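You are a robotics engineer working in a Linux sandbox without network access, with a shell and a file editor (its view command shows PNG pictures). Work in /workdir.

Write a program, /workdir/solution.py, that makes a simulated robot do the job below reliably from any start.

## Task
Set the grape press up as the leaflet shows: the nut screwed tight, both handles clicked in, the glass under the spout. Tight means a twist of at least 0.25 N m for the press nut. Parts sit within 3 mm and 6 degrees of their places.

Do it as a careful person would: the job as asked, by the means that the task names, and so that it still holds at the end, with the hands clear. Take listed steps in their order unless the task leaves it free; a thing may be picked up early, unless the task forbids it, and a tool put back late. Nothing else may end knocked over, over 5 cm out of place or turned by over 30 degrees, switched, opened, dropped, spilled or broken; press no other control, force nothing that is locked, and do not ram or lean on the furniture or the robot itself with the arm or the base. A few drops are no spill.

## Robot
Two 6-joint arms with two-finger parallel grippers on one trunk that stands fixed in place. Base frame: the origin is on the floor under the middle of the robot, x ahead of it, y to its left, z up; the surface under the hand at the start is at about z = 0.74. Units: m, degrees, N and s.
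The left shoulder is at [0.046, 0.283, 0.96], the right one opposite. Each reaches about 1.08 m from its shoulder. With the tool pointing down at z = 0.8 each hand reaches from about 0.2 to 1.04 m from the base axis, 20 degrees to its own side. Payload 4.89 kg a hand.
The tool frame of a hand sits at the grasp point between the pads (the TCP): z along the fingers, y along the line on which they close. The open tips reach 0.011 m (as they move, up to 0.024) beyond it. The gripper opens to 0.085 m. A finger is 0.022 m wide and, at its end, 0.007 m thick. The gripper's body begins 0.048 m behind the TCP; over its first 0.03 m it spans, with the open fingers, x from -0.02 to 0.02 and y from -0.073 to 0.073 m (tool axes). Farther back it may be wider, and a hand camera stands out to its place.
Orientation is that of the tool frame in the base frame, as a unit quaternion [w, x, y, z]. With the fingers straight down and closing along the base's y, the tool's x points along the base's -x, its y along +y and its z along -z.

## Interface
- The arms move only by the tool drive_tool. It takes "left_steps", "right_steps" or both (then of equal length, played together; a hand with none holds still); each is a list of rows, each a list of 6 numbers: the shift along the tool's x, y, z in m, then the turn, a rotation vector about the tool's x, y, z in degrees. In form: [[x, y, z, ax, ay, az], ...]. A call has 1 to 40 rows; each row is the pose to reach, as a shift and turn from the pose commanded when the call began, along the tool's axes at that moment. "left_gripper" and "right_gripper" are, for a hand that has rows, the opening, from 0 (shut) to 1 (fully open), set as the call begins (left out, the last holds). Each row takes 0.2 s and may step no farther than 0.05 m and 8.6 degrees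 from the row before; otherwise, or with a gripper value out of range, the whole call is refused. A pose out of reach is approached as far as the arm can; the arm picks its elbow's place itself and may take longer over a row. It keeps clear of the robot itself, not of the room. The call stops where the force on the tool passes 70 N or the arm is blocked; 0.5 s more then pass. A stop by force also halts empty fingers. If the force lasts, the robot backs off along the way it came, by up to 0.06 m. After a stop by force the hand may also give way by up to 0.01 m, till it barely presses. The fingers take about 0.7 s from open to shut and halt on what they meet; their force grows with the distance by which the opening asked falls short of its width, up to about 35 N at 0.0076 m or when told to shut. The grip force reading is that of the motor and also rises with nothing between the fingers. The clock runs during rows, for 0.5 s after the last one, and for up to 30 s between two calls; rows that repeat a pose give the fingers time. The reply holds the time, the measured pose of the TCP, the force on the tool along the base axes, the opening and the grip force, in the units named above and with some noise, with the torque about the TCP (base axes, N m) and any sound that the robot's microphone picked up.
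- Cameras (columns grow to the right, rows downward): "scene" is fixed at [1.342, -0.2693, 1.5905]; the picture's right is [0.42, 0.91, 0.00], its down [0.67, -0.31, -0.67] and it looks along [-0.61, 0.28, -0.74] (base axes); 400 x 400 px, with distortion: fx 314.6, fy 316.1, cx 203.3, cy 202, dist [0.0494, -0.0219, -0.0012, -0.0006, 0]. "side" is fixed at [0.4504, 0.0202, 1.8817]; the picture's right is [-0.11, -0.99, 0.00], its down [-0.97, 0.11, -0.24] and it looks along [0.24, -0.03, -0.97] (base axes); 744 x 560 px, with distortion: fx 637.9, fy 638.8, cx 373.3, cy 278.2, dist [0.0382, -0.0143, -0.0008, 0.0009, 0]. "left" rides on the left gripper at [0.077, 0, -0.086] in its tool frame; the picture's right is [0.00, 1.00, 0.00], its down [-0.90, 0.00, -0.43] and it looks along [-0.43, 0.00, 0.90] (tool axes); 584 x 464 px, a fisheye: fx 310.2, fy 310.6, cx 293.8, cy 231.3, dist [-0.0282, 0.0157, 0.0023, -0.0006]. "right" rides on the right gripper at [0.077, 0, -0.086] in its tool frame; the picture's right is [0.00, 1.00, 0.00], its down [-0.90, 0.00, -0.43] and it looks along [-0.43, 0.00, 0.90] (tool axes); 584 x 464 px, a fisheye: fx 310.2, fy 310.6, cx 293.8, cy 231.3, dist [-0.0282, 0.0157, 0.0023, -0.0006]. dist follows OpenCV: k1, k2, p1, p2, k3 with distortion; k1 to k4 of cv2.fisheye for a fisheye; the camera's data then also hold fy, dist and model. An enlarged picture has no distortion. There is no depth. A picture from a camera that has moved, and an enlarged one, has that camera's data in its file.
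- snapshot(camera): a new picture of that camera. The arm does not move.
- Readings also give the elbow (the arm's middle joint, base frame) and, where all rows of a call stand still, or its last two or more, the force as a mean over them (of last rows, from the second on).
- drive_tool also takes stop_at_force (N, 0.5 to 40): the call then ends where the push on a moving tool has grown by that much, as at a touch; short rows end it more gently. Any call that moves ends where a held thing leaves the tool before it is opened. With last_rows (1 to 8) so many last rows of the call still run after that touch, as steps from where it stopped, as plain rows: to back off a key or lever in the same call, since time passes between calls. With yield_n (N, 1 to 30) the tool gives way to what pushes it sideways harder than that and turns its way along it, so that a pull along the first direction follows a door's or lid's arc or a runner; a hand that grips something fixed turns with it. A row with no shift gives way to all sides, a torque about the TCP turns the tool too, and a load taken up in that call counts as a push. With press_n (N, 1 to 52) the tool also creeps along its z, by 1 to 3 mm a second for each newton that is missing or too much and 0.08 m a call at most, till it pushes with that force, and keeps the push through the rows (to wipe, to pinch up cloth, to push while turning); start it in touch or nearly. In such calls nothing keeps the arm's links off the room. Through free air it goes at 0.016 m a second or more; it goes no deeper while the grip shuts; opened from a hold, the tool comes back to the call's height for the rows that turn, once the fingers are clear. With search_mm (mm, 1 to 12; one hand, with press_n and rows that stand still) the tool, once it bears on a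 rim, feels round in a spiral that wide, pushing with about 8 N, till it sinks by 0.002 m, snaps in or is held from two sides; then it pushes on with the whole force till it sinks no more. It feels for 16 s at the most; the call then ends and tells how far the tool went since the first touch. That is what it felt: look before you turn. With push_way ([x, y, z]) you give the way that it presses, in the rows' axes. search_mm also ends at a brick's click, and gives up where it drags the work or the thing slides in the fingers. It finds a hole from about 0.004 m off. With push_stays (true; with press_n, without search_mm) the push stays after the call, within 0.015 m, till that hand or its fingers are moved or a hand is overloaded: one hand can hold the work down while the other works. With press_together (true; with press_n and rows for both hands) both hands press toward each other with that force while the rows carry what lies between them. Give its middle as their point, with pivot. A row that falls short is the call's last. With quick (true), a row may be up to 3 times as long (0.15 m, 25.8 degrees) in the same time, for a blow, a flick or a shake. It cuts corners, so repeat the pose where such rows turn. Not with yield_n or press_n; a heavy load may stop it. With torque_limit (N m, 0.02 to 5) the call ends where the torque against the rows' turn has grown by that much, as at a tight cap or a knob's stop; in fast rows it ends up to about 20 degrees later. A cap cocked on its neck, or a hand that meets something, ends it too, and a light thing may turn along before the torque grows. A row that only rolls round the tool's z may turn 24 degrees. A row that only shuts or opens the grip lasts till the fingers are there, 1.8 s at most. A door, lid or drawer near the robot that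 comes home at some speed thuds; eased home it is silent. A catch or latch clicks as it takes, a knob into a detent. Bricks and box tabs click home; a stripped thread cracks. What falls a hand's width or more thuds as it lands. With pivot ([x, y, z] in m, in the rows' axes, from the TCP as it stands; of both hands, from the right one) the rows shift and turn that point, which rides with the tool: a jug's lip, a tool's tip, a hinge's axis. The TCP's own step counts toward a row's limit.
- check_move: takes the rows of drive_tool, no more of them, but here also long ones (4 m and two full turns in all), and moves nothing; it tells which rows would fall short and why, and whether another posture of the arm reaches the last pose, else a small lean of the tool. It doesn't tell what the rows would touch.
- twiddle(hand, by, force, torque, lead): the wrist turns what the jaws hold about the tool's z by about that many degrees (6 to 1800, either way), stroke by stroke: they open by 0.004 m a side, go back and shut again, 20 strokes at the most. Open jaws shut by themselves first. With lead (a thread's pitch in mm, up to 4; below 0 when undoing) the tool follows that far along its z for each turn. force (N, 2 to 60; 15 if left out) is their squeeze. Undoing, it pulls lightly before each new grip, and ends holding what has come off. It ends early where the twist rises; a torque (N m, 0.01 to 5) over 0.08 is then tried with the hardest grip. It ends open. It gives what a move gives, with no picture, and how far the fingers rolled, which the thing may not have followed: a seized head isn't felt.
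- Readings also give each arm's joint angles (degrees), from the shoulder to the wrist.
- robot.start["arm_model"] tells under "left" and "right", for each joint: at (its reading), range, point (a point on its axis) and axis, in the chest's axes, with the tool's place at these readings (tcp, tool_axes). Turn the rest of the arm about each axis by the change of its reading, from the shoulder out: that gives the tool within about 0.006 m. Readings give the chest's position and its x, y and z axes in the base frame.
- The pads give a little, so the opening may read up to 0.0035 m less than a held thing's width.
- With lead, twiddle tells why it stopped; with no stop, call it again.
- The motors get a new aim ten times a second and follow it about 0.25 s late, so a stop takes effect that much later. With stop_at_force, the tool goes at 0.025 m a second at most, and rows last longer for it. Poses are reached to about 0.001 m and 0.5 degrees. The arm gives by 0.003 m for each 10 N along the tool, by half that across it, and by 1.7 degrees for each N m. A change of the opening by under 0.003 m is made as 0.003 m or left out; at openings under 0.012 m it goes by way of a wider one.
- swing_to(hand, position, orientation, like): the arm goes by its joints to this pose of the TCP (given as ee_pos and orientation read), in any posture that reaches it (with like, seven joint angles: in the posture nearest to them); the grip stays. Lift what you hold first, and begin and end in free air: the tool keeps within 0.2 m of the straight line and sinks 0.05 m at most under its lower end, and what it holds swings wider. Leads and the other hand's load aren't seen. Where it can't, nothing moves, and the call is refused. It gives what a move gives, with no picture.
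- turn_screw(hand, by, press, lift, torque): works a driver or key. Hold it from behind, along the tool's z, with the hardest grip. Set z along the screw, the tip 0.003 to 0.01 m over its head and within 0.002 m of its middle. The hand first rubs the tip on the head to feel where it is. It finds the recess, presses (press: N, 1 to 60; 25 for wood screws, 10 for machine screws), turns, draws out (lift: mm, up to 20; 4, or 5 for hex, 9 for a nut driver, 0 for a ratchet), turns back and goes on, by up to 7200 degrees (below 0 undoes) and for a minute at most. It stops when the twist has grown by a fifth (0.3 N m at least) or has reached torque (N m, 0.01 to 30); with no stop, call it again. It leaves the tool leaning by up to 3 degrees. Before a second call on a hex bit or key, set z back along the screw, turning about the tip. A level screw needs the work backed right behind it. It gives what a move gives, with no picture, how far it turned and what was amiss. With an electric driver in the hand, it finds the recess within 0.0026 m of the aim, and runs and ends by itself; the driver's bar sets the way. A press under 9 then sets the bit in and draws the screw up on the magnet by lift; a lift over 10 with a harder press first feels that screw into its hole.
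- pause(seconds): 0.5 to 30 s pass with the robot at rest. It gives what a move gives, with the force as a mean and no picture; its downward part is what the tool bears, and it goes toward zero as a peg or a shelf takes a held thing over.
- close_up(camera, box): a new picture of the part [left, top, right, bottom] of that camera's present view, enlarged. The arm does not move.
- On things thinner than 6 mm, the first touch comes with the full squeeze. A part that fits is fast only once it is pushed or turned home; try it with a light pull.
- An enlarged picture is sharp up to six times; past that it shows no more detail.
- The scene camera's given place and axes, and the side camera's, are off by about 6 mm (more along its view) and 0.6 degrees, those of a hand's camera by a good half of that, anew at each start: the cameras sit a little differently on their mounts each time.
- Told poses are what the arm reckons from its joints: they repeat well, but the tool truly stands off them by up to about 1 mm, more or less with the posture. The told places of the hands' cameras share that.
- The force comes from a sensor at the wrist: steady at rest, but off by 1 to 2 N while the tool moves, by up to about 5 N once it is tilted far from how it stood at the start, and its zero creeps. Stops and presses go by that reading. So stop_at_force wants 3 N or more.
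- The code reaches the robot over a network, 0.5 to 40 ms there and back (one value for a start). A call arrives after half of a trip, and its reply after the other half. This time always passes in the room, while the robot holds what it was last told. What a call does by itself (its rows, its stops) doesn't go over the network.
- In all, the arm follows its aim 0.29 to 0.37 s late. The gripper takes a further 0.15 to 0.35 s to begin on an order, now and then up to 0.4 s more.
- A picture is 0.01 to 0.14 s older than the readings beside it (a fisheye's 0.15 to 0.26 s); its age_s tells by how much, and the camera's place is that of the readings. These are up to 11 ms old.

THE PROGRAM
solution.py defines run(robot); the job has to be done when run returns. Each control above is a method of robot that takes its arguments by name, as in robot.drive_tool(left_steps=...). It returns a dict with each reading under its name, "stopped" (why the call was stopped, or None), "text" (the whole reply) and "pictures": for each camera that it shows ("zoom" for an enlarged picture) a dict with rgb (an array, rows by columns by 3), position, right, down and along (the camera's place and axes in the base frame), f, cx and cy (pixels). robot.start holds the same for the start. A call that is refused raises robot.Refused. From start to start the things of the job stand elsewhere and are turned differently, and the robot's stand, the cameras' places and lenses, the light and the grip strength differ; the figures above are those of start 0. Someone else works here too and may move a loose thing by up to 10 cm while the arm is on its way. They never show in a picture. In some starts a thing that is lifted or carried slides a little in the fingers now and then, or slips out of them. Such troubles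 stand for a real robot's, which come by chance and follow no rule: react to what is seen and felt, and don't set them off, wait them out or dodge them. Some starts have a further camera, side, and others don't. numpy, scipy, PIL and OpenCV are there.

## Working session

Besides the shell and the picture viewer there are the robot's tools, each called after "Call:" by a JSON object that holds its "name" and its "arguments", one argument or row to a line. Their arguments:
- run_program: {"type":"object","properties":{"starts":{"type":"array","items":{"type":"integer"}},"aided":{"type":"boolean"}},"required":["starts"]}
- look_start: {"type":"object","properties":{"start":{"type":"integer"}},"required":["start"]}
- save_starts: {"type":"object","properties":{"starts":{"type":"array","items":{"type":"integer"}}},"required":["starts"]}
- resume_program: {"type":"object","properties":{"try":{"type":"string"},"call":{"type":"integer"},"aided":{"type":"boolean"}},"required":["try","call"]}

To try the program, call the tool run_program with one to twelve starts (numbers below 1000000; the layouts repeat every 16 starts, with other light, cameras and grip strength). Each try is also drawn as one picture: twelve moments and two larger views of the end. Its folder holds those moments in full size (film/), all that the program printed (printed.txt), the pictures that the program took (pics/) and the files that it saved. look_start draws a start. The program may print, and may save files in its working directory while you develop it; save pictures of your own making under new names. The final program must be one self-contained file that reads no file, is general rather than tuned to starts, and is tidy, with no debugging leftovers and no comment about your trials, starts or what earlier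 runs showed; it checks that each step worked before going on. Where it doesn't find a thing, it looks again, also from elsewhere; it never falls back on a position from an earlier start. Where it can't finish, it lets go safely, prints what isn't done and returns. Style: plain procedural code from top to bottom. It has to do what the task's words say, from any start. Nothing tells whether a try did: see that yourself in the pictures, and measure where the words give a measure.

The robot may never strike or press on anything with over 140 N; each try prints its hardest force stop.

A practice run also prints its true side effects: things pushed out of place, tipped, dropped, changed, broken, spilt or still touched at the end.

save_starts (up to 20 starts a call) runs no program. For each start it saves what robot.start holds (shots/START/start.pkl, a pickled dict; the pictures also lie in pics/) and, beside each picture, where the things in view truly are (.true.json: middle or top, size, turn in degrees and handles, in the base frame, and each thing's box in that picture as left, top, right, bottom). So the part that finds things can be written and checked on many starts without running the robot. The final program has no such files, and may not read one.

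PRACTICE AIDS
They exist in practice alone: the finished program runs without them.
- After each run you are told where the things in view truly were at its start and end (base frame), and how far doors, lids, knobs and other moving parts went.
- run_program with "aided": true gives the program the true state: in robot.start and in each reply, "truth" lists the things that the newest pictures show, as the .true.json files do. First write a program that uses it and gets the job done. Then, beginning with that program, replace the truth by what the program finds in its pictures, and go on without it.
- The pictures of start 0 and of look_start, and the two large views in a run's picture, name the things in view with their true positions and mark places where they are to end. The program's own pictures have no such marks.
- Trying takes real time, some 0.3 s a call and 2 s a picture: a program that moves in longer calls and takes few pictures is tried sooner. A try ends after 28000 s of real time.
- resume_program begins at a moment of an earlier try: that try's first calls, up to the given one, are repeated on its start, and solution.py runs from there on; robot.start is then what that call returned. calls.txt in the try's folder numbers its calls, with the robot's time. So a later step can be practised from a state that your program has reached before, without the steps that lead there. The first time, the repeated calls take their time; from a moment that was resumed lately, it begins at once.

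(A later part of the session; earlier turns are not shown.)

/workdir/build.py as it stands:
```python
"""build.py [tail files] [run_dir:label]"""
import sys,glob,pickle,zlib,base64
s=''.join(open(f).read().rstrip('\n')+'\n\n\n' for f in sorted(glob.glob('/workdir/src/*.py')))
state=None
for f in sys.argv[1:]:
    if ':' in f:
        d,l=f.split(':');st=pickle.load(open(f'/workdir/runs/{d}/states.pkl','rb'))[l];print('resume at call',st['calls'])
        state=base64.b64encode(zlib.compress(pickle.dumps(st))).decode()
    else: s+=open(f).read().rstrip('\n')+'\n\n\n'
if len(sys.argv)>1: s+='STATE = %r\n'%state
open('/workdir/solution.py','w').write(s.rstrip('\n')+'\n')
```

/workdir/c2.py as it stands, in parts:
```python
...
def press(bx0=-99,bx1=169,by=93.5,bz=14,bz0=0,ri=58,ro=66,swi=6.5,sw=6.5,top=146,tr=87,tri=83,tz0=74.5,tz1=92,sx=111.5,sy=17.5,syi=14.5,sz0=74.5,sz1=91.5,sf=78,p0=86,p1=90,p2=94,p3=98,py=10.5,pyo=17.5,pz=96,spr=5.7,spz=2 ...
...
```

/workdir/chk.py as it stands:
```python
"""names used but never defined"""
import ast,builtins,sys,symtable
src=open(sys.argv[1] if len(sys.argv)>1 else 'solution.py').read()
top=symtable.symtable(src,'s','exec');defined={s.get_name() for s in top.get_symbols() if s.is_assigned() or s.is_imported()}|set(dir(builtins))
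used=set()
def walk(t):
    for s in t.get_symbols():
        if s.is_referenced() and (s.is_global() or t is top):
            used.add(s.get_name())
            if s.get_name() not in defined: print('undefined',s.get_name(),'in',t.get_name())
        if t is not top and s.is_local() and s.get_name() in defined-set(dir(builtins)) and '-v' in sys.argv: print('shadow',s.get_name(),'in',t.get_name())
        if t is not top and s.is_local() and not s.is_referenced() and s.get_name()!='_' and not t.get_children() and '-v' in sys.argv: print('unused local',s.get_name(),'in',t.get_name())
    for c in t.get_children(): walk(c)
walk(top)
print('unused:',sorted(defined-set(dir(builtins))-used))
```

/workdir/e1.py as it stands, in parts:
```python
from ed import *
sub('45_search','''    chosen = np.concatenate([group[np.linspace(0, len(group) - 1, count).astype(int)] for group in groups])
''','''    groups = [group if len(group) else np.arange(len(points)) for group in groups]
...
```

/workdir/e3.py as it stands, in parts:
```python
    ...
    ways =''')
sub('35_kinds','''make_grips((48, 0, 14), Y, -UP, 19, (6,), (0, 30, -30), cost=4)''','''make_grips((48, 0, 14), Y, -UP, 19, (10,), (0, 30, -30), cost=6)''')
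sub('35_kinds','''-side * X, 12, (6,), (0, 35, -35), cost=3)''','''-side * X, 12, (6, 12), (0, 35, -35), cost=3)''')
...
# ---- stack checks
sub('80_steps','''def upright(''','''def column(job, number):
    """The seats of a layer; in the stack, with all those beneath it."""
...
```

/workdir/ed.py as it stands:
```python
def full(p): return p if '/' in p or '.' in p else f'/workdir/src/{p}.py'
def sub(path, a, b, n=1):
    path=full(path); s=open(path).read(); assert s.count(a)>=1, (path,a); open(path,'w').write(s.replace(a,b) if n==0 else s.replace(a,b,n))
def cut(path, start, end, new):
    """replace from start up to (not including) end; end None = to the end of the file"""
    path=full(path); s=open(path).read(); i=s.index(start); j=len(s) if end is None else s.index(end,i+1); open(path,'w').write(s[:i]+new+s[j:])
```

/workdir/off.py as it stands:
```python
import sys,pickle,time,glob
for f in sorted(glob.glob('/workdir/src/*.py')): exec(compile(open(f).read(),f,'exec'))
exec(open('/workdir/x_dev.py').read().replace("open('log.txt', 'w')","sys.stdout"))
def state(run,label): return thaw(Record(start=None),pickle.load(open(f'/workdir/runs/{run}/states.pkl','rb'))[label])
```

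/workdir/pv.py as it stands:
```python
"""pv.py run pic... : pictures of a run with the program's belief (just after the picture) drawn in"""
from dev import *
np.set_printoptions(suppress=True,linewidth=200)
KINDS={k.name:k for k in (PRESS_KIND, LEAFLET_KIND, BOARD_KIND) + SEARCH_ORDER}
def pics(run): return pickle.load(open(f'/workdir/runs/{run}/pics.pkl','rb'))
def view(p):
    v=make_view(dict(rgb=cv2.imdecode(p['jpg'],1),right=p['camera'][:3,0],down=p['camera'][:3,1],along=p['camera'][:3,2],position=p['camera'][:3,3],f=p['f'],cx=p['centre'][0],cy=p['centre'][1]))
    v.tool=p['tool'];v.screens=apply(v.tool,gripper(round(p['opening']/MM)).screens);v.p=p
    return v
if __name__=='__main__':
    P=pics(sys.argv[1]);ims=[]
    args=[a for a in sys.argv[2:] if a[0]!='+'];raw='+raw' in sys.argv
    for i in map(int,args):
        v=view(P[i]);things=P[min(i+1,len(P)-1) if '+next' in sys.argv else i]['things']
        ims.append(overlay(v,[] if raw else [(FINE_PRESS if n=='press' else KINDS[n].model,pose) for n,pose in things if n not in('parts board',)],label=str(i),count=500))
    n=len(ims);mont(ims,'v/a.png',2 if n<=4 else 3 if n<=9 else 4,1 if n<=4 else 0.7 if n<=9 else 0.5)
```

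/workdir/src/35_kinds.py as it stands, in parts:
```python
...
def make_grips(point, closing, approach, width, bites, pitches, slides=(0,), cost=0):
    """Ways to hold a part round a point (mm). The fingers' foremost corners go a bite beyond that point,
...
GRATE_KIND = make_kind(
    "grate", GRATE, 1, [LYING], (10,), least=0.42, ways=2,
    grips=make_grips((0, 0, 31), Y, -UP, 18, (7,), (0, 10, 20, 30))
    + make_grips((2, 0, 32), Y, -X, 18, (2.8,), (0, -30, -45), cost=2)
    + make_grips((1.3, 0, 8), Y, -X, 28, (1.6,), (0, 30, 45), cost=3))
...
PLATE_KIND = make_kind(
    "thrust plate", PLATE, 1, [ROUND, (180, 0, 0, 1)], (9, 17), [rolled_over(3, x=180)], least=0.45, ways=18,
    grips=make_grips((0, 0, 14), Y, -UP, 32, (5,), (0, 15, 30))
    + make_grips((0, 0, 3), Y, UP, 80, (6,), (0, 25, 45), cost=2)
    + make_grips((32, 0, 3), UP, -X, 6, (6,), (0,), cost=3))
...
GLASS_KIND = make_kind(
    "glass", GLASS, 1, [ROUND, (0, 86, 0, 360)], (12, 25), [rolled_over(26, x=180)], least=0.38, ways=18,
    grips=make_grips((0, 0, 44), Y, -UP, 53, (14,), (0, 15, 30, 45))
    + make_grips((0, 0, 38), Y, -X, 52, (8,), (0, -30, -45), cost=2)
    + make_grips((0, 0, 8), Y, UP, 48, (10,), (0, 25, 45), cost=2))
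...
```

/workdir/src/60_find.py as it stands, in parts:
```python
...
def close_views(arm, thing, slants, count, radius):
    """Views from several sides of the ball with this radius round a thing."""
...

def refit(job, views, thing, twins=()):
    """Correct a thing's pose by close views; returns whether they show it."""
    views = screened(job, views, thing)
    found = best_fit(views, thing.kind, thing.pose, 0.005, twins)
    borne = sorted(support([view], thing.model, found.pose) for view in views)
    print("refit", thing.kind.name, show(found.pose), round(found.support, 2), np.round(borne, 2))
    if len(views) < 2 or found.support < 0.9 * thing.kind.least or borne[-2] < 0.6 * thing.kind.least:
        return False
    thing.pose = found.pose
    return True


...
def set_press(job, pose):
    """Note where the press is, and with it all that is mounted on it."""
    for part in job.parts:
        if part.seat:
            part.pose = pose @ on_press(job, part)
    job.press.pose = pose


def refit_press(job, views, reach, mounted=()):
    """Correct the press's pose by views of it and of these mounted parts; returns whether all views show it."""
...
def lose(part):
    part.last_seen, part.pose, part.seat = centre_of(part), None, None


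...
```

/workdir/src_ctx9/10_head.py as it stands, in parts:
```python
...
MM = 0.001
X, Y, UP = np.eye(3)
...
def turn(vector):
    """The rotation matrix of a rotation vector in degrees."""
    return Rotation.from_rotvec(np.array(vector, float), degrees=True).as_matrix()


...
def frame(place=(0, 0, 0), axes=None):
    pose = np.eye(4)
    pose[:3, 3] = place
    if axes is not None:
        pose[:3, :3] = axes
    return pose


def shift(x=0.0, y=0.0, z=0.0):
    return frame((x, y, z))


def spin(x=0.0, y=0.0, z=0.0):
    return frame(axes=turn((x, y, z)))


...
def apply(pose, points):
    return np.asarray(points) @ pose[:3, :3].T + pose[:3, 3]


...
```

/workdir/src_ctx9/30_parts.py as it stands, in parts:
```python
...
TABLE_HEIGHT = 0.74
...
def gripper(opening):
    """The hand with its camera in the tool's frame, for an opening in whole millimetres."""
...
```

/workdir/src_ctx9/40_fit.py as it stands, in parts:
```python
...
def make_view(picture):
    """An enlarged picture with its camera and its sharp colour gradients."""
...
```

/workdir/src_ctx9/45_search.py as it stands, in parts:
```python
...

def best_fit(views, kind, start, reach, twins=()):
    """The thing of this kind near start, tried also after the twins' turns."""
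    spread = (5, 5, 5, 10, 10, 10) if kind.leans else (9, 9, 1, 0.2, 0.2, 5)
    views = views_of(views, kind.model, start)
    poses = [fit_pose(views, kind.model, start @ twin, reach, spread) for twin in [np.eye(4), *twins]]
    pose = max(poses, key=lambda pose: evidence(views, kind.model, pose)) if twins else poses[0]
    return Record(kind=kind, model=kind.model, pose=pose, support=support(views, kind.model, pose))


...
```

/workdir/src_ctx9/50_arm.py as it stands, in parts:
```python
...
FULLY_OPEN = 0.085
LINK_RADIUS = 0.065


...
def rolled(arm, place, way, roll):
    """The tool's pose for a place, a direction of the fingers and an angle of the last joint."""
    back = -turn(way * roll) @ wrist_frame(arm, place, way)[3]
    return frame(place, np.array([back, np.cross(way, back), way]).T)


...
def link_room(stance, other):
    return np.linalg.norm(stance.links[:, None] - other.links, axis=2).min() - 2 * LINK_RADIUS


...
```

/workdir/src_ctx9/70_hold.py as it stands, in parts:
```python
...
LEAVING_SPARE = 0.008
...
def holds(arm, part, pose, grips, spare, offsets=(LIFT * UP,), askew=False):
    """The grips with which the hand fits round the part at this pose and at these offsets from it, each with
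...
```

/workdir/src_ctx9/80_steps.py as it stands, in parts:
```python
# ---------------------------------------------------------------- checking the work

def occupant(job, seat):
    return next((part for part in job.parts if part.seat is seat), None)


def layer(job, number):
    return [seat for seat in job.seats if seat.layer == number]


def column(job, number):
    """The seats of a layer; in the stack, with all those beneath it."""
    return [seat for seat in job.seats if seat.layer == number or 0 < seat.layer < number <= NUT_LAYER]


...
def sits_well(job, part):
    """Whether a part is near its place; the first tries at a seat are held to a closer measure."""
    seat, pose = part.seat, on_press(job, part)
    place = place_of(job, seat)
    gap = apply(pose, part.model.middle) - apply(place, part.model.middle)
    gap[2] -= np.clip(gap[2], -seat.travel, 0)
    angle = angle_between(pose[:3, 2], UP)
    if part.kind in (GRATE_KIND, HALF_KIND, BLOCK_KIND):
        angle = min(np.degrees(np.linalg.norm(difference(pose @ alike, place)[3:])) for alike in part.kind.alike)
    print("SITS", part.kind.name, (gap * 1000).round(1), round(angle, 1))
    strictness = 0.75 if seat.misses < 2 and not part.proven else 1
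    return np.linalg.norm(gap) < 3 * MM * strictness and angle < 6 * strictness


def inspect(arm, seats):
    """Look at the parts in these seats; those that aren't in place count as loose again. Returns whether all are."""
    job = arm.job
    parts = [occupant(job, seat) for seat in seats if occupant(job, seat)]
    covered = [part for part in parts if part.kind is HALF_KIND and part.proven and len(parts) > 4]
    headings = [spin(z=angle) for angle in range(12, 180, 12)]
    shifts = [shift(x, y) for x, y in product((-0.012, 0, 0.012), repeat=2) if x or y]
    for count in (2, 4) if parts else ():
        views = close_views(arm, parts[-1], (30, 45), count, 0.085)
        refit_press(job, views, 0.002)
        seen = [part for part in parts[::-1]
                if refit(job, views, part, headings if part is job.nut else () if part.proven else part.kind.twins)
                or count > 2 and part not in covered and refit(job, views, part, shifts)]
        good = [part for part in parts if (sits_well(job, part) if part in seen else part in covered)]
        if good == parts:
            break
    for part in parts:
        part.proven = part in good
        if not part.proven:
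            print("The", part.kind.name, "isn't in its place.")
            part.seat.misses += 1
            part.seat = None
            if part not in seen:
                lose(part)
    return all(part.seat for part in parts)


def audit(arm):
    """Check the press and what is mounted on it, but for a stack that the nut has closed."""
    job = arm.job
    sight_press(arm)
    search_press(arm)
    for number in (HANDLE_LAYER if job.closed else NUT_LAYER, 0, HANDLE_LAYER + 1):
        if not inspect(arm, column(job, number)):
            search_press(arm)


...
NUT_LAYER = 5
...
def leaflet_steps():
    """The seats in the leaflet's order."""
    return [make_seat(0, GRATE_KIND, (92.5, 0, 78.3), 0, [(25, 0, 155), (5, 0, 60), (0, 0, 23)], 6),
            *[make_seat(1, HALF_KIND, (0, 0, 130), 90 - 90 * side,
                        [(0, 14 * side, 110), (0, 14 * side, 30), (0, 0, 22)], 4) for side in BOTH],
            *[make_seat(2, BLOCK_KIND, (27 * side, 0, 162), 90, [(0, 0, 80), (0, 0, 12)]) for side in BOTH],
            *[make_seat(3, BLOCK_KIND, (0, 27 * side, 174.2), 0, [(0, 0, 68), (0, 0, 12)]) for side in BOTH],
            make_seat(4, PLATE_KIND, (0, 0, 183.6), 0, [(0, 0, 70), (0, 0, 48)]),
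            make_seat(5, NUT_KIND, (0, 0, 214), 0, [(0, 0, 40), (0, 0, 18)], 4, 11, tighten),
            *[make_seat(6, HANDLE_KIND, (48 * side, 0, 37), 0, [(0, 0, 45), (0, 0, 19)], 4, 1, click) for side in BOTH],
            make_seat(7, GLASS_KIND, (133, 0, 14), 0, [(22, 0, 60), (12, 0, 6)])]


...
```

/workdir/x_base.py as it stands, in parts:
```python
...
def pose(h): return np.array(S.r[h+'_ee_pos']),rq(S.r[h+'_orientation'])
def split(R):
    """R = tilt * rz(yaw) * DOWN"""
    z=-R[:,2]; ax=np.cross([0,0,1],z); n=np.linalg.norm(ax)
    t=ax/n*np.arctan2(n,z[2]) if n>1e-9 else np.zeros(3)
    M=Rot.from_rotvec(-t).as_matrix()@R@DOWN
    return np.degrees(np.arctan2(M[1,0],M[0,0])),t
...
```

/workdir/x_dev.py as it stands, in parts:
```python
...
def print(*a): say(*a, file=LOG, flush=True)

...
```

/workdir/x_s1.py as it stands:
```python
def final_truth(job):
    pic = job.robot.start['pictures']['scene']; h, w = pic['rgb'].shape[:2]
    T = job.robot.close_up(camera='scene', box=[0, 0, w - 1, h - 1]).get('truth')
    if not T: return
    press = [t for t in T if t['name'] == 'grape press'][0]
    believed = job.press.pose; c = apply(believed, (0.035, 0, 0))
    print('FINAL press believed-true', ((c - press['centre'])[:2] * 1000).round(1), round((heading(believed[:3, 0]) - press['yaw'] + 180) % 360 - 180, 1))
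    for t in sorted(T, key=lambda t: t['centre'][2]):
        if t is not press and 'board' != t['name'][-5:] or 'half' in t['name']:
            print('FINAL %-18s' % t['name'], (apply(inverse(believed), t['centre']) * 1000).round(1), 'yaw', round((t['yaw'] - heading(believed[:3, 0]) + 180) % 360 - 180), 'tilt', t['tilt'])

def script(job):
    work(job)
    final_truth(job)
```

View /workdir/v/a.png

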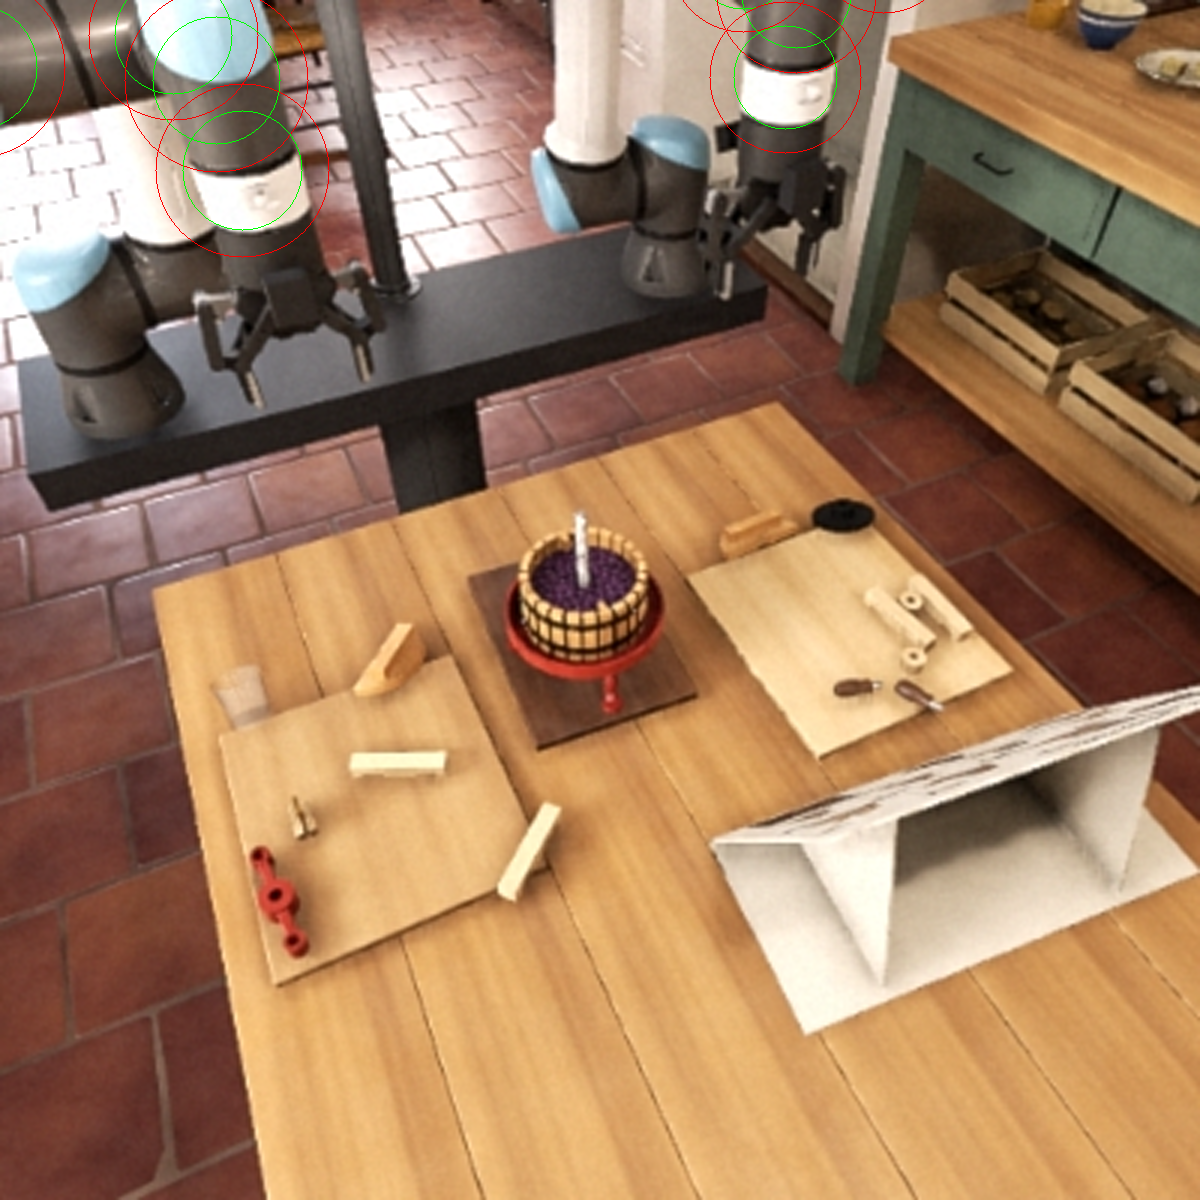

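```bash
cd /workdir && cat > e9.py <<'E'
from ed import *
sub('50_arm','LINK_RADIUS = 0.065\n','LINK_RADIUS = 0.053\nLINKS_APART = 0.13\n')
sub('50_arm','.min() - 2 * LINK_RADIUS','.min() - LINKS_APART')
sub('35_kinds','''    grips=make_grips((0, 0, 44), Y, -UP, 53, (14,), (0, 15, 30, 45))
''','''    grips=make_grips((0, 0, 44), Y, -UP, 53, (14,), (0, 8, 15, 30, 45))
    + make_grips((0, 0, 44), Y, -UP, 53, (7,), (4, 11), cost=2)
''')
sub('80_steps','[(22, 0, 60), (12, 0, 6)]','[(17, 0, 55), (12, 0, 6)]')
E
python e9.py; cat > t9.py <<'E'
from off import *
job=state('027_start124','open1');job.seats[-1].way=leaflet_steps()[-1].way
seat=job.seats[-1];part=[p for p in job.parts if p.kind is GLASS_KIND][0]
job.leaflet.pose=None
for arm in job.arms: arm.aim=rolled(arm, np.array([0.45, 0.52 * arm.side, TABLE_HEIGHT + 0.33]), -UP, 0)
for b in job.boards+job.fixtures: b.pose=None
for yaw in (0,-90,180):
  for y in (-0.12,0,0.13):
    row=[]
    for x in (0.5,0.6,0.68,0.7,0.72,0.74,0.76,0.78,0.82):
        set_press(job,frame((x,y,.74),turn((0,0,yaw))))
        offs=seat.way@job.press.pose[:3,:3].T
        H=[holds(arm,part,job.press.pose@seat.pose,GLASS_KIND.grips,LEAVING_SPARE,offs) for arm in job.arms]
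        row.append('%3d/%-3d'%tuple(map(len,H)))
    print(yaw,y,' '.join(row),flush=True)
E
python t9.py
```

```text
Traceback (most recent call last):
  File "/workdir/t9.py", line 15, in <module>
    print(yaw,y,' '.join(row),flush=True)
    ~~~~~^^^^^^^^^^^^^^^^^^^^^^^^^^^^^^^^
TypeError: print() got an unexpected keyword argument 'flush'
```

```bash
cd /workdir && sed -i 's/,flush=True//' t9.py && time python t9.py
```

```text
0 -0.12  42/50   14/31    0/16    0/10    0/3     0/1     0/0     0/0     0/0  
0 0  43/37   31/25    8/2     6/0     1/0     0/0     0/0     0/0     0/0  
0 0.13  49/33   31/6    13/0    11/0     3/0     1/0     0/0     0/0     0/0  
-90 -0.12  17/65    5/76    4/76    0/74    0/74    0/74    0/70    0/70    0/66 
-90 0  32/72   23/76   16/76   15/74   14/74   11/72    7/72    4/70    4/66 
-90 0.13  45/73   44/74   38/72   42/72   40/70   38/70   34/68   36/66   26/62 
180 -0.12  28/25   51/42   72/69   72/69   72/69   71/69   71/69   71/69   67/69 
180 0  28/28   51/51   67/66   69/68   69/68   69/68   69/68   70/69   70/69 
180 0.13  26/28   43/51   70/72   70/72   70/72   70/72   70/71   70/69   69/68 
real	7m59.417s
user	7m55.358s
sys	0m0.063s
```

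```bash
cd /workdir && grep -n -B32 "isn't in its place" runs/027_start114/log.txt | cut -c1-150 | grep -v "^--" | head -90; grep -h SITS runs/02[67]*/log.txt | awk '{print}' | python3 -c "
import sys,re,collections,numpy as np
D=collections.defaultdict(list)
for l in sys.stdin:
    m=re.match(r'SITS (.*) \[(.*)\] (.*)',l);g=np.array(m[2].split(),float);D[m[1]].append((np.linalg.norm(g),float(m[3])))
for k,v in D.items():
    v=np.array(v);print(k,len(v),np.percentile(v[:,0],[50,90,97,99,100]).round(1),np.percentile(v[:,1],[50,90,97,99,100]).round(1))
"
```

```text
327-refit notched block [611.3  25.6 915.3] yaw 178.7 tilt 0.4 0.8 [0.77 0.79]
328-refit notched block [612.7  79.  915.3] yaw 179.3 tilt 4.2 0.8 [0.8  0.81]
329-refit notched block [585.3  53.2 902.1] yaw 89.0 tilt 1.0 0.72 [0.62 0.75]
330-refit notched block [636.9  51.6 904.3] yaw -90.0 tilt 11.3 0.54 [0.49 0.62]
331-refit half round board [612.5  51.9 869.6] yaw 178.3 tilt 0.7 0.65 [0.58 0.64]
332-refit half round board [613.4  52.8 870. ] yaw -1.0 tilt 1.6 0.7 [0.69 0.72]
333-SITS half round board [ 0.9  0.2 -0.1] 1.7
334-SITS half round board [ 0.  -0.5 -0.6] 1.1
335-SITS notched block [-2.3 -0.5  1.9] 11.3
336-SITS notched block [ 0.1  0.3 -0.3] 0.9
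337-SITS notched block [ 0.1 -0.6  0.8] 4.1
338-SITS notched block [-0.5 -0.   0.7] 0.5
339-SITS thrust plate [-0.1 -0.6  0.2] 0.2
340-   (pic 143 call 339 t=702) 
341-   (pic 144 call 341 t=706) 
342-   (pic 145 call 343 t=710) 
343-   (pic 146 call 345 t=714) 
344-press [-0.1 0.3 0.0 0.1 0.0 -0.0] [0.66 0.66 0.64 0.65]
345-refit thrust plate [612.   52.  924.2] yaw 153.8 tilt 0.0 0.64 [0.54 0.64 0.64 0.66]
346-refit notched block [611.2  25.6 915.2] yaw 178.7 tilt 0.1 0.76 [0.71 0.73 0.73 0.75]
347-refit notched block [612.6  79.6 915.1] yaw 179.4 tilt 0.0 0.78 [0.69 0.8  0.8  0.81]
348-refit notched block [585.1  53.3 902.2] yaw 88.8 tilt 1.0 0.72 [0.64 0.69 0.7  0.75]
349-refit notched block [636.7  51.5 903.3] yaw -89.8 tilt 10.6 0.51 [0.39 0.49 0.53 0.66]
350-refit half round board [612.5  52.  870. ] yaw 178.4 tilt 1.0 0.69 [0.3  0.56 0.7  0.75]
351-refit half round board [612.6  53.1 870.1] yaw -1.3 tilt 1.6 0.65 [0.47 0.48 0.61 0.7 ]
352-SITS half round board [0.9 0.2 0.6] 1.6
353-SITS half round board [ 0.  -0.3  0.1] 1.2
354-SITS notched block [-2.3 -0.7  0.9] 10.6
355-SITS notched block [-0.   0.3 -0.3] 1.0
356-SITS notched block [ 0.1 -0.   0.6] 0.2
357-SITS notched block [-0.5  0.   0.6] 0.4
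358-SITS thrust plate [-0.1 -0.6  0.3] 0.1
359:The notched block isn't in its place.
556-refit notched block [612.6  25.7 915.1] yaw 179.1 tilt 0.5 0.79 [0.74 0.81]
557-refit notched block [613.1  79.  915.1] yaw 179.2 tilt 0.4 0.78 [0.78 0.79]
558-refit notched block [585.6  53.  901.9] yaw 88.9 tilt 0.7 0.72 [0.61 0.74]
559-refit notched block [637.9  51.7 903.9] yaw -90.9 tilt 13.8 0.54 [0.53 0.55]
560-refit half round board [612.8  51.8 869.4] yaw 178.3 tilt 0.4 0.65 [0.54 0.66]
561-refit half round board [613.9  52.9 869.3] yaw -0.9 tilt 2.5 0.72 [0.68 0.75]
562-SITS half round board [ 1.   0.2 -0.1] 2.6
563-SITS half round board [ 0.1 -0.6 -1. ] 0.9
564-SITS notched block [-1.5 -0.4  1.7] 13.7
565-SITS notched block [ 0.2  0.2 -0.3] 0.7
566-SITS notched block [ 0.3 -0.4  0.7] 0.5
567-SITS notched block [0.6 0.3 0.6] 0.4
568-SITS thrust plate [-0.4 -0.6  0.2] 0.1
569-   (pic 211 call 519 t=1077) 
570-   (pic 212 call 521 t=1081) 
571-   (pic 213 call 523 t=1085) 
572-   (pic 214 call 525 t=1089) 
573-press [-0.2 0.2 0.1 0.0 0.0 -0.0] [0.63 0.68 0.67 0.64]
574-refit thrust plate [611.9  52.  924.1] yaw 155.2 tilt 0.1 0.67 [0.59 0.64 0.66 0.7 ]
575-refit notched block [612.4  25.9 915.2] yaw 179.1 tilt 0.1 0.76 [0.68 0.72 0.77 0.8 ]
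576-refit notched block [612.9  79.1 914.9] yaw 179.3 tilt 0.1 0.76 [0.7  0.74 0.75 0.8 ]
577-refit notched block [585.3  53.3 902.1] yaw 88.8 tilt 0.8 0.74 [0.57 0.73 0.73 0.82]
578-refit notched block [638.   51.7 903.4] yaw -90.7 tilt 12.2 0.5 [0.4  0.44 0.54 0.59]
579-refit half round board [612.8  52.3 870.6] yaw 178.3 tilt 0.4 0.7 [0.3  0.59 0.73 0.73]
580-refit half round board [612.8  53.4 869.6] yaw -1.4 tilt 2.0 0.64 [0.37 0.44 0.57 0.64]
581-SITS half round board [0.9 0.3 0.3] 2.1
582-SITS half round board [ 0.1 -0.3  0.3] 0.9
583-SITS notched block [-1.3 -0.5  1.1] 12.1
584-SITS notched block [ 0.1  0.3 -0.3] 0.8
585-SITS notched block [ 0.2 -0.5  0.5] 0.3
586-SITS notched block [0.6 0.3 0.6] 0.2
587-SITS thrust plate [-0.4 -0.6  0.2] 0.1
588:The notched block isn't in its place.
grate 68 [1.1 1.6 1.7 1.7 1.8] [2.1 3.9 6.2 6.9 6.9]
half round board 402 [0.7 1.2 2.1 3.7 4.4] [1.1 2.3 4.6 6.4 7.6]
notched block 521 [0.7 1.2 1.5 1.7 3. ] [ 0.7  1.5  2.5  4.8 13.7]
thrust plate 70 [0.5 0.9 1.  1.3 1.8] [0.2 0.5 1.1 2.7 3.1]
nut 60 [0.2 0.4 0.5 0.5 0.6] [0.3 0.5 0.6 0.9 1. ]
handle 192 [0.3 0.6 0.8 0.9 1.2] [0.2 0.5 0.9 2.6 3.4]
glass 40 [0.8 1.5 1.6 1.7 1.7] [0.2 0.5 0.5 0.6 0.7]
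```

```bash
cd /workdir && for f in runs/02[67]*/log.txt; do python3 - $f <<'E'
import sys,re,numpy as np
L=open(sys.argv[1]).read().split('\n');pic=0
for i,l in enumerate(L):
    m=re.match(r'   \(pic (\d+)',l)
    if m: pic=m[1]
    m=re.match(r'SITS (.*) \[(.*)\] (.*)',l)
    if m:
        g=np.array(m[2].split(),float)
        if np.linalg.norm(g)>2.25 or float(m[3])>4.5: print(sys.argv[1][5:17],pic,l)
E
done; grep -h FINAL runs/02[67]*/log.txt | sort -k2,3 | awk '{print}' | python3 -c "
import sys,re,collections,numpy as np
D=collections.defaultdict(list)
for l in sys.stdin:
    m=re.match(r'FINAL (.*?) +\[(.*)\] yaw (.*) tilt (.*)',l)
    if m: D[m[1]].append(list(map(float,m[2].split()))+[float(m[3]),float(m[4])])
for k,v in D.items():
    print(k,len(v)); print(np.array(v).T.round(1).tolist()[4])
"
```

```text
026_start102 114 SITS half round board [-0.4 -0.5  2.6] 5.1
026_start102 114 SITS notched block [ 0.3 -0.6  1.2] 4.6
026_start103 122 SITS half round board [1.5 0.2 0.5] 4.6
026_start106 146 SITS half round board [ 0.1  0.3 -2.4] 1.9
026_start106 156 SITS half round board [ 1.9 -0.   0.6] 5.6
026_start107 67 SITS grate [-0.7  0.1 -0.5] 4.7
026_start107 169 SITS half round board [-1.3 -0.9  1.6] 6.2
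026_start108 128 SITS half round board [-0.8 -1.4  4.1] 4.6
027_start112 131 SITS half round board [ 1.7 -1.3  3. ] 6.6
027_start114 118 SITS notched block [ 0.6 -0.4 -1.2] 6.0
027_start114 142 SITS notched block [-2.3 -0.5  1.9] 11.3
027_start114 146 SITS notched block [-2.3 -0.7  0.9] 10.6
027_start114 210 SITS notched block [-1.5 -0.4  1.7] 13.7
027_start114 214 SITS notched block [-1.3 -0.5  1.1] 12.1
027_start114 219 SITS half round board [-0.1 -1.  -2.3] 0.9
027_start114 287 SITS half round board [-0.8 -1.2  3.7] 5.7
027_start115 156 SITS half round board [ 1.2 -1.   3.5] 6.4
027_start115 170 SITS half round board [ 1.  -1.2  3.9] 7.6
027_start116 66 SITS grate [ 0.8 -0.  -0.4] 5.4
027_start116 70 SITS grate [ 0.6  0.2 -0.3] 6.9
027_start116 94 SITS grate [0.7 0.6 0. ] 6.9
027_start116 98 SITS grate [ 0.6  0.7 -0.4] 6.2
027_start118 120 SITS notched block [-1.2  0.4 -0.3] 4.8
027_start119 119 SITS half round board [ 0.6 -0.8  2.3] 7.1
027_start119 123 SITS half round board [ 0.3  0.1 -1. ] 5.4
027_start120 55 SITS grate [-0.3  0.1 -0.8] 5.9
027_start122 138 SITS half round board [-0.1  0.7 -2.2] 1.5
027_start124 105 SITS half round board [0.3 1.5 2.7] 3.9
027_start124 119 SITS half round board [0.1 0.8 0.8] 7.3
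027_start124 133 SITS half round board [-0.6 -0.6  1.4] 6.0
brass grate 23
[3.0, 3.0, 3.0, 3.0, 4.0, 4.0, 3.0, 4.0, 3.0, 3.0, 3.0, 2.0, 4.0, 3.0, 3.0, 3.0, 2.0, 0.0, 0.0, 0.0, 3.0, 0.0, 0.0]
half round board 46
[0.0, 0.0, 0.0, 0.0, 0.0, 0.0, 0.0, 0.0, 0.0, 0.0, 0.0, 0.0, 0.0, 0.0, 0.0, 0.0, 0.0, 0.0, 0.0, 0.0, 0.0, 0.0, 0.0, 0.0, 0.0, 0.0, 0.0, 0.0, 0.0, 0.0, 0.0, 0.0, 0.0, 0.0, 0.0, 0.0, 0.0, 0.0, 0.0, 0.0, 0.0, 0.0, 0.0, 0.0, 0.0, 0.0]
notched block 92
[0.0, 0.0, 0.0, 0.0, 0.0, 0.0, 0.0, 0.0, 0.0, 0.0, 0.0, 0.0, 0.0, 0.0, 0.0, 0.0, 0.0, 0.0, 0.0, 0.0, 0.0, 0.0, 0.0, 0.0, 0.0, 0.0, 0.0, 0.0, 0.0, 0.0, 0.0, 0.0, 0.0, 0.0, 0.0, 0.0, 0.0, 0.0, 0.0, 0.0, 0.0, 0.0, 0.0, 0.0, 0.0, 0.0, 0.0, 0.0, 0.0, 0.0, 0.0, 0.0, 0.0, 0.0, 0.0, 0.0, 0.0, 0.0, 0.0, 0.0, 0.0, 0.0, 0.0, 0.0, 0.0, 0.0, 0.0, 0.0, 0.0, 0.0, 0.0, 0.0, 0.0, 0.0, 0.0, 0.0, 0.0, 0.0, 0.0, 0.0, 0.0, 0.0, 0.0, 0.0, 0.0, 0.0, 0.0, 0.0, 0.0, 0.0, 0.0, 0.0]
press handle 46
[0.0, 0.0, 0.0, 0.0, 0.0, 0.0, 0.0, 0.0, 0.0, 0.0, 0.0, 0.0, 0.0, 0.0, 0.0, 0.0, 0.0, 0.0, 0.0, 0.0, 0.0, 0.0, 90.0, 0.0, 0.0, 0.0, 0.0, 0.0, 0.0, 90.0, 0.0, 0.0, 0.0, 0.0, 0.0, 0.0, 0.0, 0.0, 0.0, 0.0, 0.0, 0.0, 0.0, 0.0, 0.0, 0.0]
press nut 23
[0.0, 0.0, 0.0, 0.0, 0.0, 0.0, 0.0, 0.0, 0.0, 0.0, 0.0, 0.0, 0.0, 0.0, 0.0, 0.0, 0.0, 0.0, 0.0, 0.0, 0.0, 0.0, 17.0]
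tasting glass 23
[0.0, 0.0, 22.0, 0.0, 0.0, 0.0, 0.0, 0.0, 0.0, 0.0, 0.0, 0.0, 0.0, 0.0, 0.0, 0.0, 0.0, 0.0, 0.0, 0.0, 0.0, 0.0, 0.0]
thrust plate 23
[0.0, 0.0, 0.0, 0.0, 0.0, 0.0, 0.0, 0.0, 0.0, 0.0, 0.0, 0.0, 0.0, 0.0, 0.0, 0.0, 0.0, 0.0, 0.0, 0.0, 0.0, 0.0, 10.0]
```

```bash
cd /workdir && cat > e9.py <<'E'
from ed import *
sub('45_search','''def best_fit(views, kind, start, reach, twins=()):
    """The thing of this kind near start, tried also after the twins' turns."""
    spread = (5, 5, 5, 10, 10, 10) if kind.leans else (9, 9, 1, 0.2, 0.2, 5)
''','''def best_fit(views, kind, start, reach, twins=(), level=False):
    """The thing of this kind near start, tried also after the twins' turns. With level, its height and lean stay."""
    spread = (5, 5, 0.02, 0.05, 0.05, 10) if level else (5, 5, 5, 10, 10, 10) if kind.leans else (9, 9, 1, 0.2, 0.2, 5)
''')
sub('60_find','def refit(job, views, thing, twins=()):','def refit(job, views, thing, twins=(), level=False):')
sub('60_find','thing.pose, 0.005, twins)','thing.pose, 0.005, twins, level)')
sub('80_steps','''    print("SITS",''','''    angle -= SLOT_PLAY * (part.kind is GRATE_KIND)
    print("SITS",''')
sub('80_steps','''# ---------------------------------------------------------------- checking the work
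''','''# ---------------------------------------------------------------- checking the work

SLOT_PLAY = 4

''')
cut('80_steps','def inspect(','def audit(','''def judge(job, views, parts, thorough):
    """Those of these mounted parts that the views show, and those that are in place. A part that was proven
    and bears parts that sit well must still be level, and counts as in place even if they hide it."""
    seen, good = [], []
    headings = [spin(z=angle) for angle in range(12, 180, 12)]
    shifts = [shift(x, y) for x, y in product((-0.012, 0, 0.012), repeat=2) if x or y]
    for part in parts[::-1]:
        load = [other for other in parts if part.seat.layer < other.seat.layer < NUT_LAYER]
        pinned = bool(part.proven and load and all(other in good for other in load))
        twins = headings if part is job.nut else () if part.proven else part.kind.twins
        if refit(job, views, part, twins, pinned) or thorough and not pinned and refit(job, views, part, shifts):
            seen.append(part)
        if sits_well(job, part) if part in seen else pinned:
            good.append(part)
    return seen, good


def inspect(arm, seats):
    """Look at the parts in these seats; those that aren't in place count as loose again. Returns whether all are."""
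    job = arm.job
    parts = [occupant(job, seat) for seat in seats if occupant(job, seat)]
    for count in (2, 4) if parts else ():
        views = close_views(arm, parts[-1], (30, 45), count, 0.085)
        refit_press(job, views, 0.002)
        seen, good = judge(job, views, parts, count > 2)
        if len(good) == len(parts):
            break
    for part in parts:
        part.proven = part in good
        if not part.proven:
            print("The", part.kind.name, "isn't in its place.")
            part.seat.misses += 1
            part.seat = None
            if part not in seen:
                lose(part)
    return all(part.seat for part in parts)


''')
E
python e9.py; python chk.py; grep -n "== STATE" runs/027_start114/log.txt | sed -n 1,14p; cat > d20.py <<'E'
from off import *
import pv
def V(p):
    v=make_view(dict(rgb=cv2.imdecode(p['jpg'],1),right=p['camera'][:3,0],down=p['camera'][:3,1],along=p['camera'][:3,2],position=p['camera'][:3,3],f=p['f'],cx=p['centre'][0],cy=p['centre'][1]))
    v.screens=apply(p['tool'],gripper(round(p['opening']/MM)).screens);return v
r='027_start114';job=state(r,'open5');P=pv.pics(r)
plate=[p for p in job.parts if p.kind is PLATE_KIND][0];plate.seat=layer(job,4)[0];plate.pose=job.press.pose@plate.seat.pose
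parts=[occupant(job,s) for s in column(job,4)]
for a,b in ((141,143),(143,147)):
    s,g=judge(job,[V(p) for p in P[a:b]],parts,False);print(len(s),len(g))
E
python d20.py
```

```text
unused: ['ALL_KINDS', 'run']
83:== STATE bearings call 127 t 232.1 real 480 cpu 75
108:== STATE open11 call 152 t 295.1 real 517 cpu 77
133:== STATE open10 call 177 t 352.8 real 559 cpu 80
160:== STATE open9 call 203 t 410.9 real 608 cpu 85
189:== STATE open8 call 229 t 466.9 real 664 cpu 92
220:== STATE open7 call 254 t 525.0 real 721 cpu 99
268:== STATE open6 call 287 t 592.5 real 778 cpu 106
303:== STATE open5 call 312 t 647.8 real 838 cpu 113
361:== STATE setback1 call 345 t 713.6 real 892 cpu 118
395:== STATE open6x call 372 t 778.7 real 945 cpu 126
405:== STATE open7x call 385 t 813.1 real 970 cpu 131
415:== STATE open8x call 398 t 843.6 real 992 cpu 136
446:== STATE open7xx call 424 t 893.0 real 1028 cpu 142
479:== STATE open6xx call 449 t 942.0 real 1061 cpu 147
refit thrust plate [612.1  52.  924.2] yaw -2.3 tilt 0.0 0.68 [0.64 0.73]
SITS thrust plate [-0.1 -0.7  0.5] 0.1
refit notched block [611.3  25.6 915.1] yaw 178.7 tilt 0.5 0.79 [0.75 0.79]
SITS notched block [-0.5 -0.   0.8] 0.7
refit notched block [612.7  79.7 915. ] yaw 179.3 tilt 0.6 0.77 [0.75 0.78]
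SITS notched block [0.1 0.1 0.7] 0.6
refit notched block [585.3  53.2 902.2] yaw 89.0 tilt 0.1 0.73 [0.68 0.7 ]
SITS notched block [0.1 0.2 0.1] 0.2
refit notched block [638.6  51.5 902.3] yaw -90.7 tilt 0.2 0.7 [0.63 0.82]
SITS notched block [-0.6 -0.7  0.2] 0.2
refit half round board [612.5  51.9 869.7] yaw 178.2 tilt 1.0 0.71 [0.61 0.66]
SITS half round board [-0.1 -0.5  0.1] 1.3
refit half round board [612.7  52.8 869.9] yaw -1.4 tilt 0.7 0.77 [0.75 0.8 ]
SITS half round board [0.8 0.1 0.1] 0.9
7 7
refit thrust plate [612.1  52.  924.2] yaw -3.7 tilt 0.0 0.64 [0.56 0.64 0.65 0.66]
SITS thrust plate [-0.2 -0.7  0.5] 0.0
refit notched block [611.2  25.6 915.1] yaw 178.8 tilt 0.5 0.75 [0.72 0.72 0.74 0.75]
SITS notched block [-0.6  0.   0.8] 0.7
refit notched block [612.6  79.6 915. ] yaw 179.3 tilt 0.5 0.75 [0.66 0.77 0.78 0.79]
SITS notched block [-0.   0.   0.7] 0.6
refit notched block [585.1  53.3 902.2] yaw 88.8 tilt 0.1 0.7 [0.65 0.68 0.7  0.73]
SITS notched block [-0.2  0.3  0.1] 0.4
refit notched block [638.6  51.5 902.3] yaw -90.8 tilt 0.2 0.72 [0.64 0.71 0.73 0.8 ]
SITS notched block [-0.6 -0.7  0.2] 0.2
refit half round board [612.3  52.1 869.7] yaw 178.3 tilt 1.0 0.7 [0.28 0.57 0.71 0.71]
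SITS half round board [-0.2 -0.3  0.1] 1.3
refit half round board [612.7  52.9 869.9] yaw -1.2 tilt 0.7 0.63 [0.41 0.44 0.62 0.79]
SITS half round board [0.7 0.1 0.1] 0.8
7 7
```

```bash
cd /workdir
python build.py x_dev.py x_s1.py
```

```text
(no output)
```

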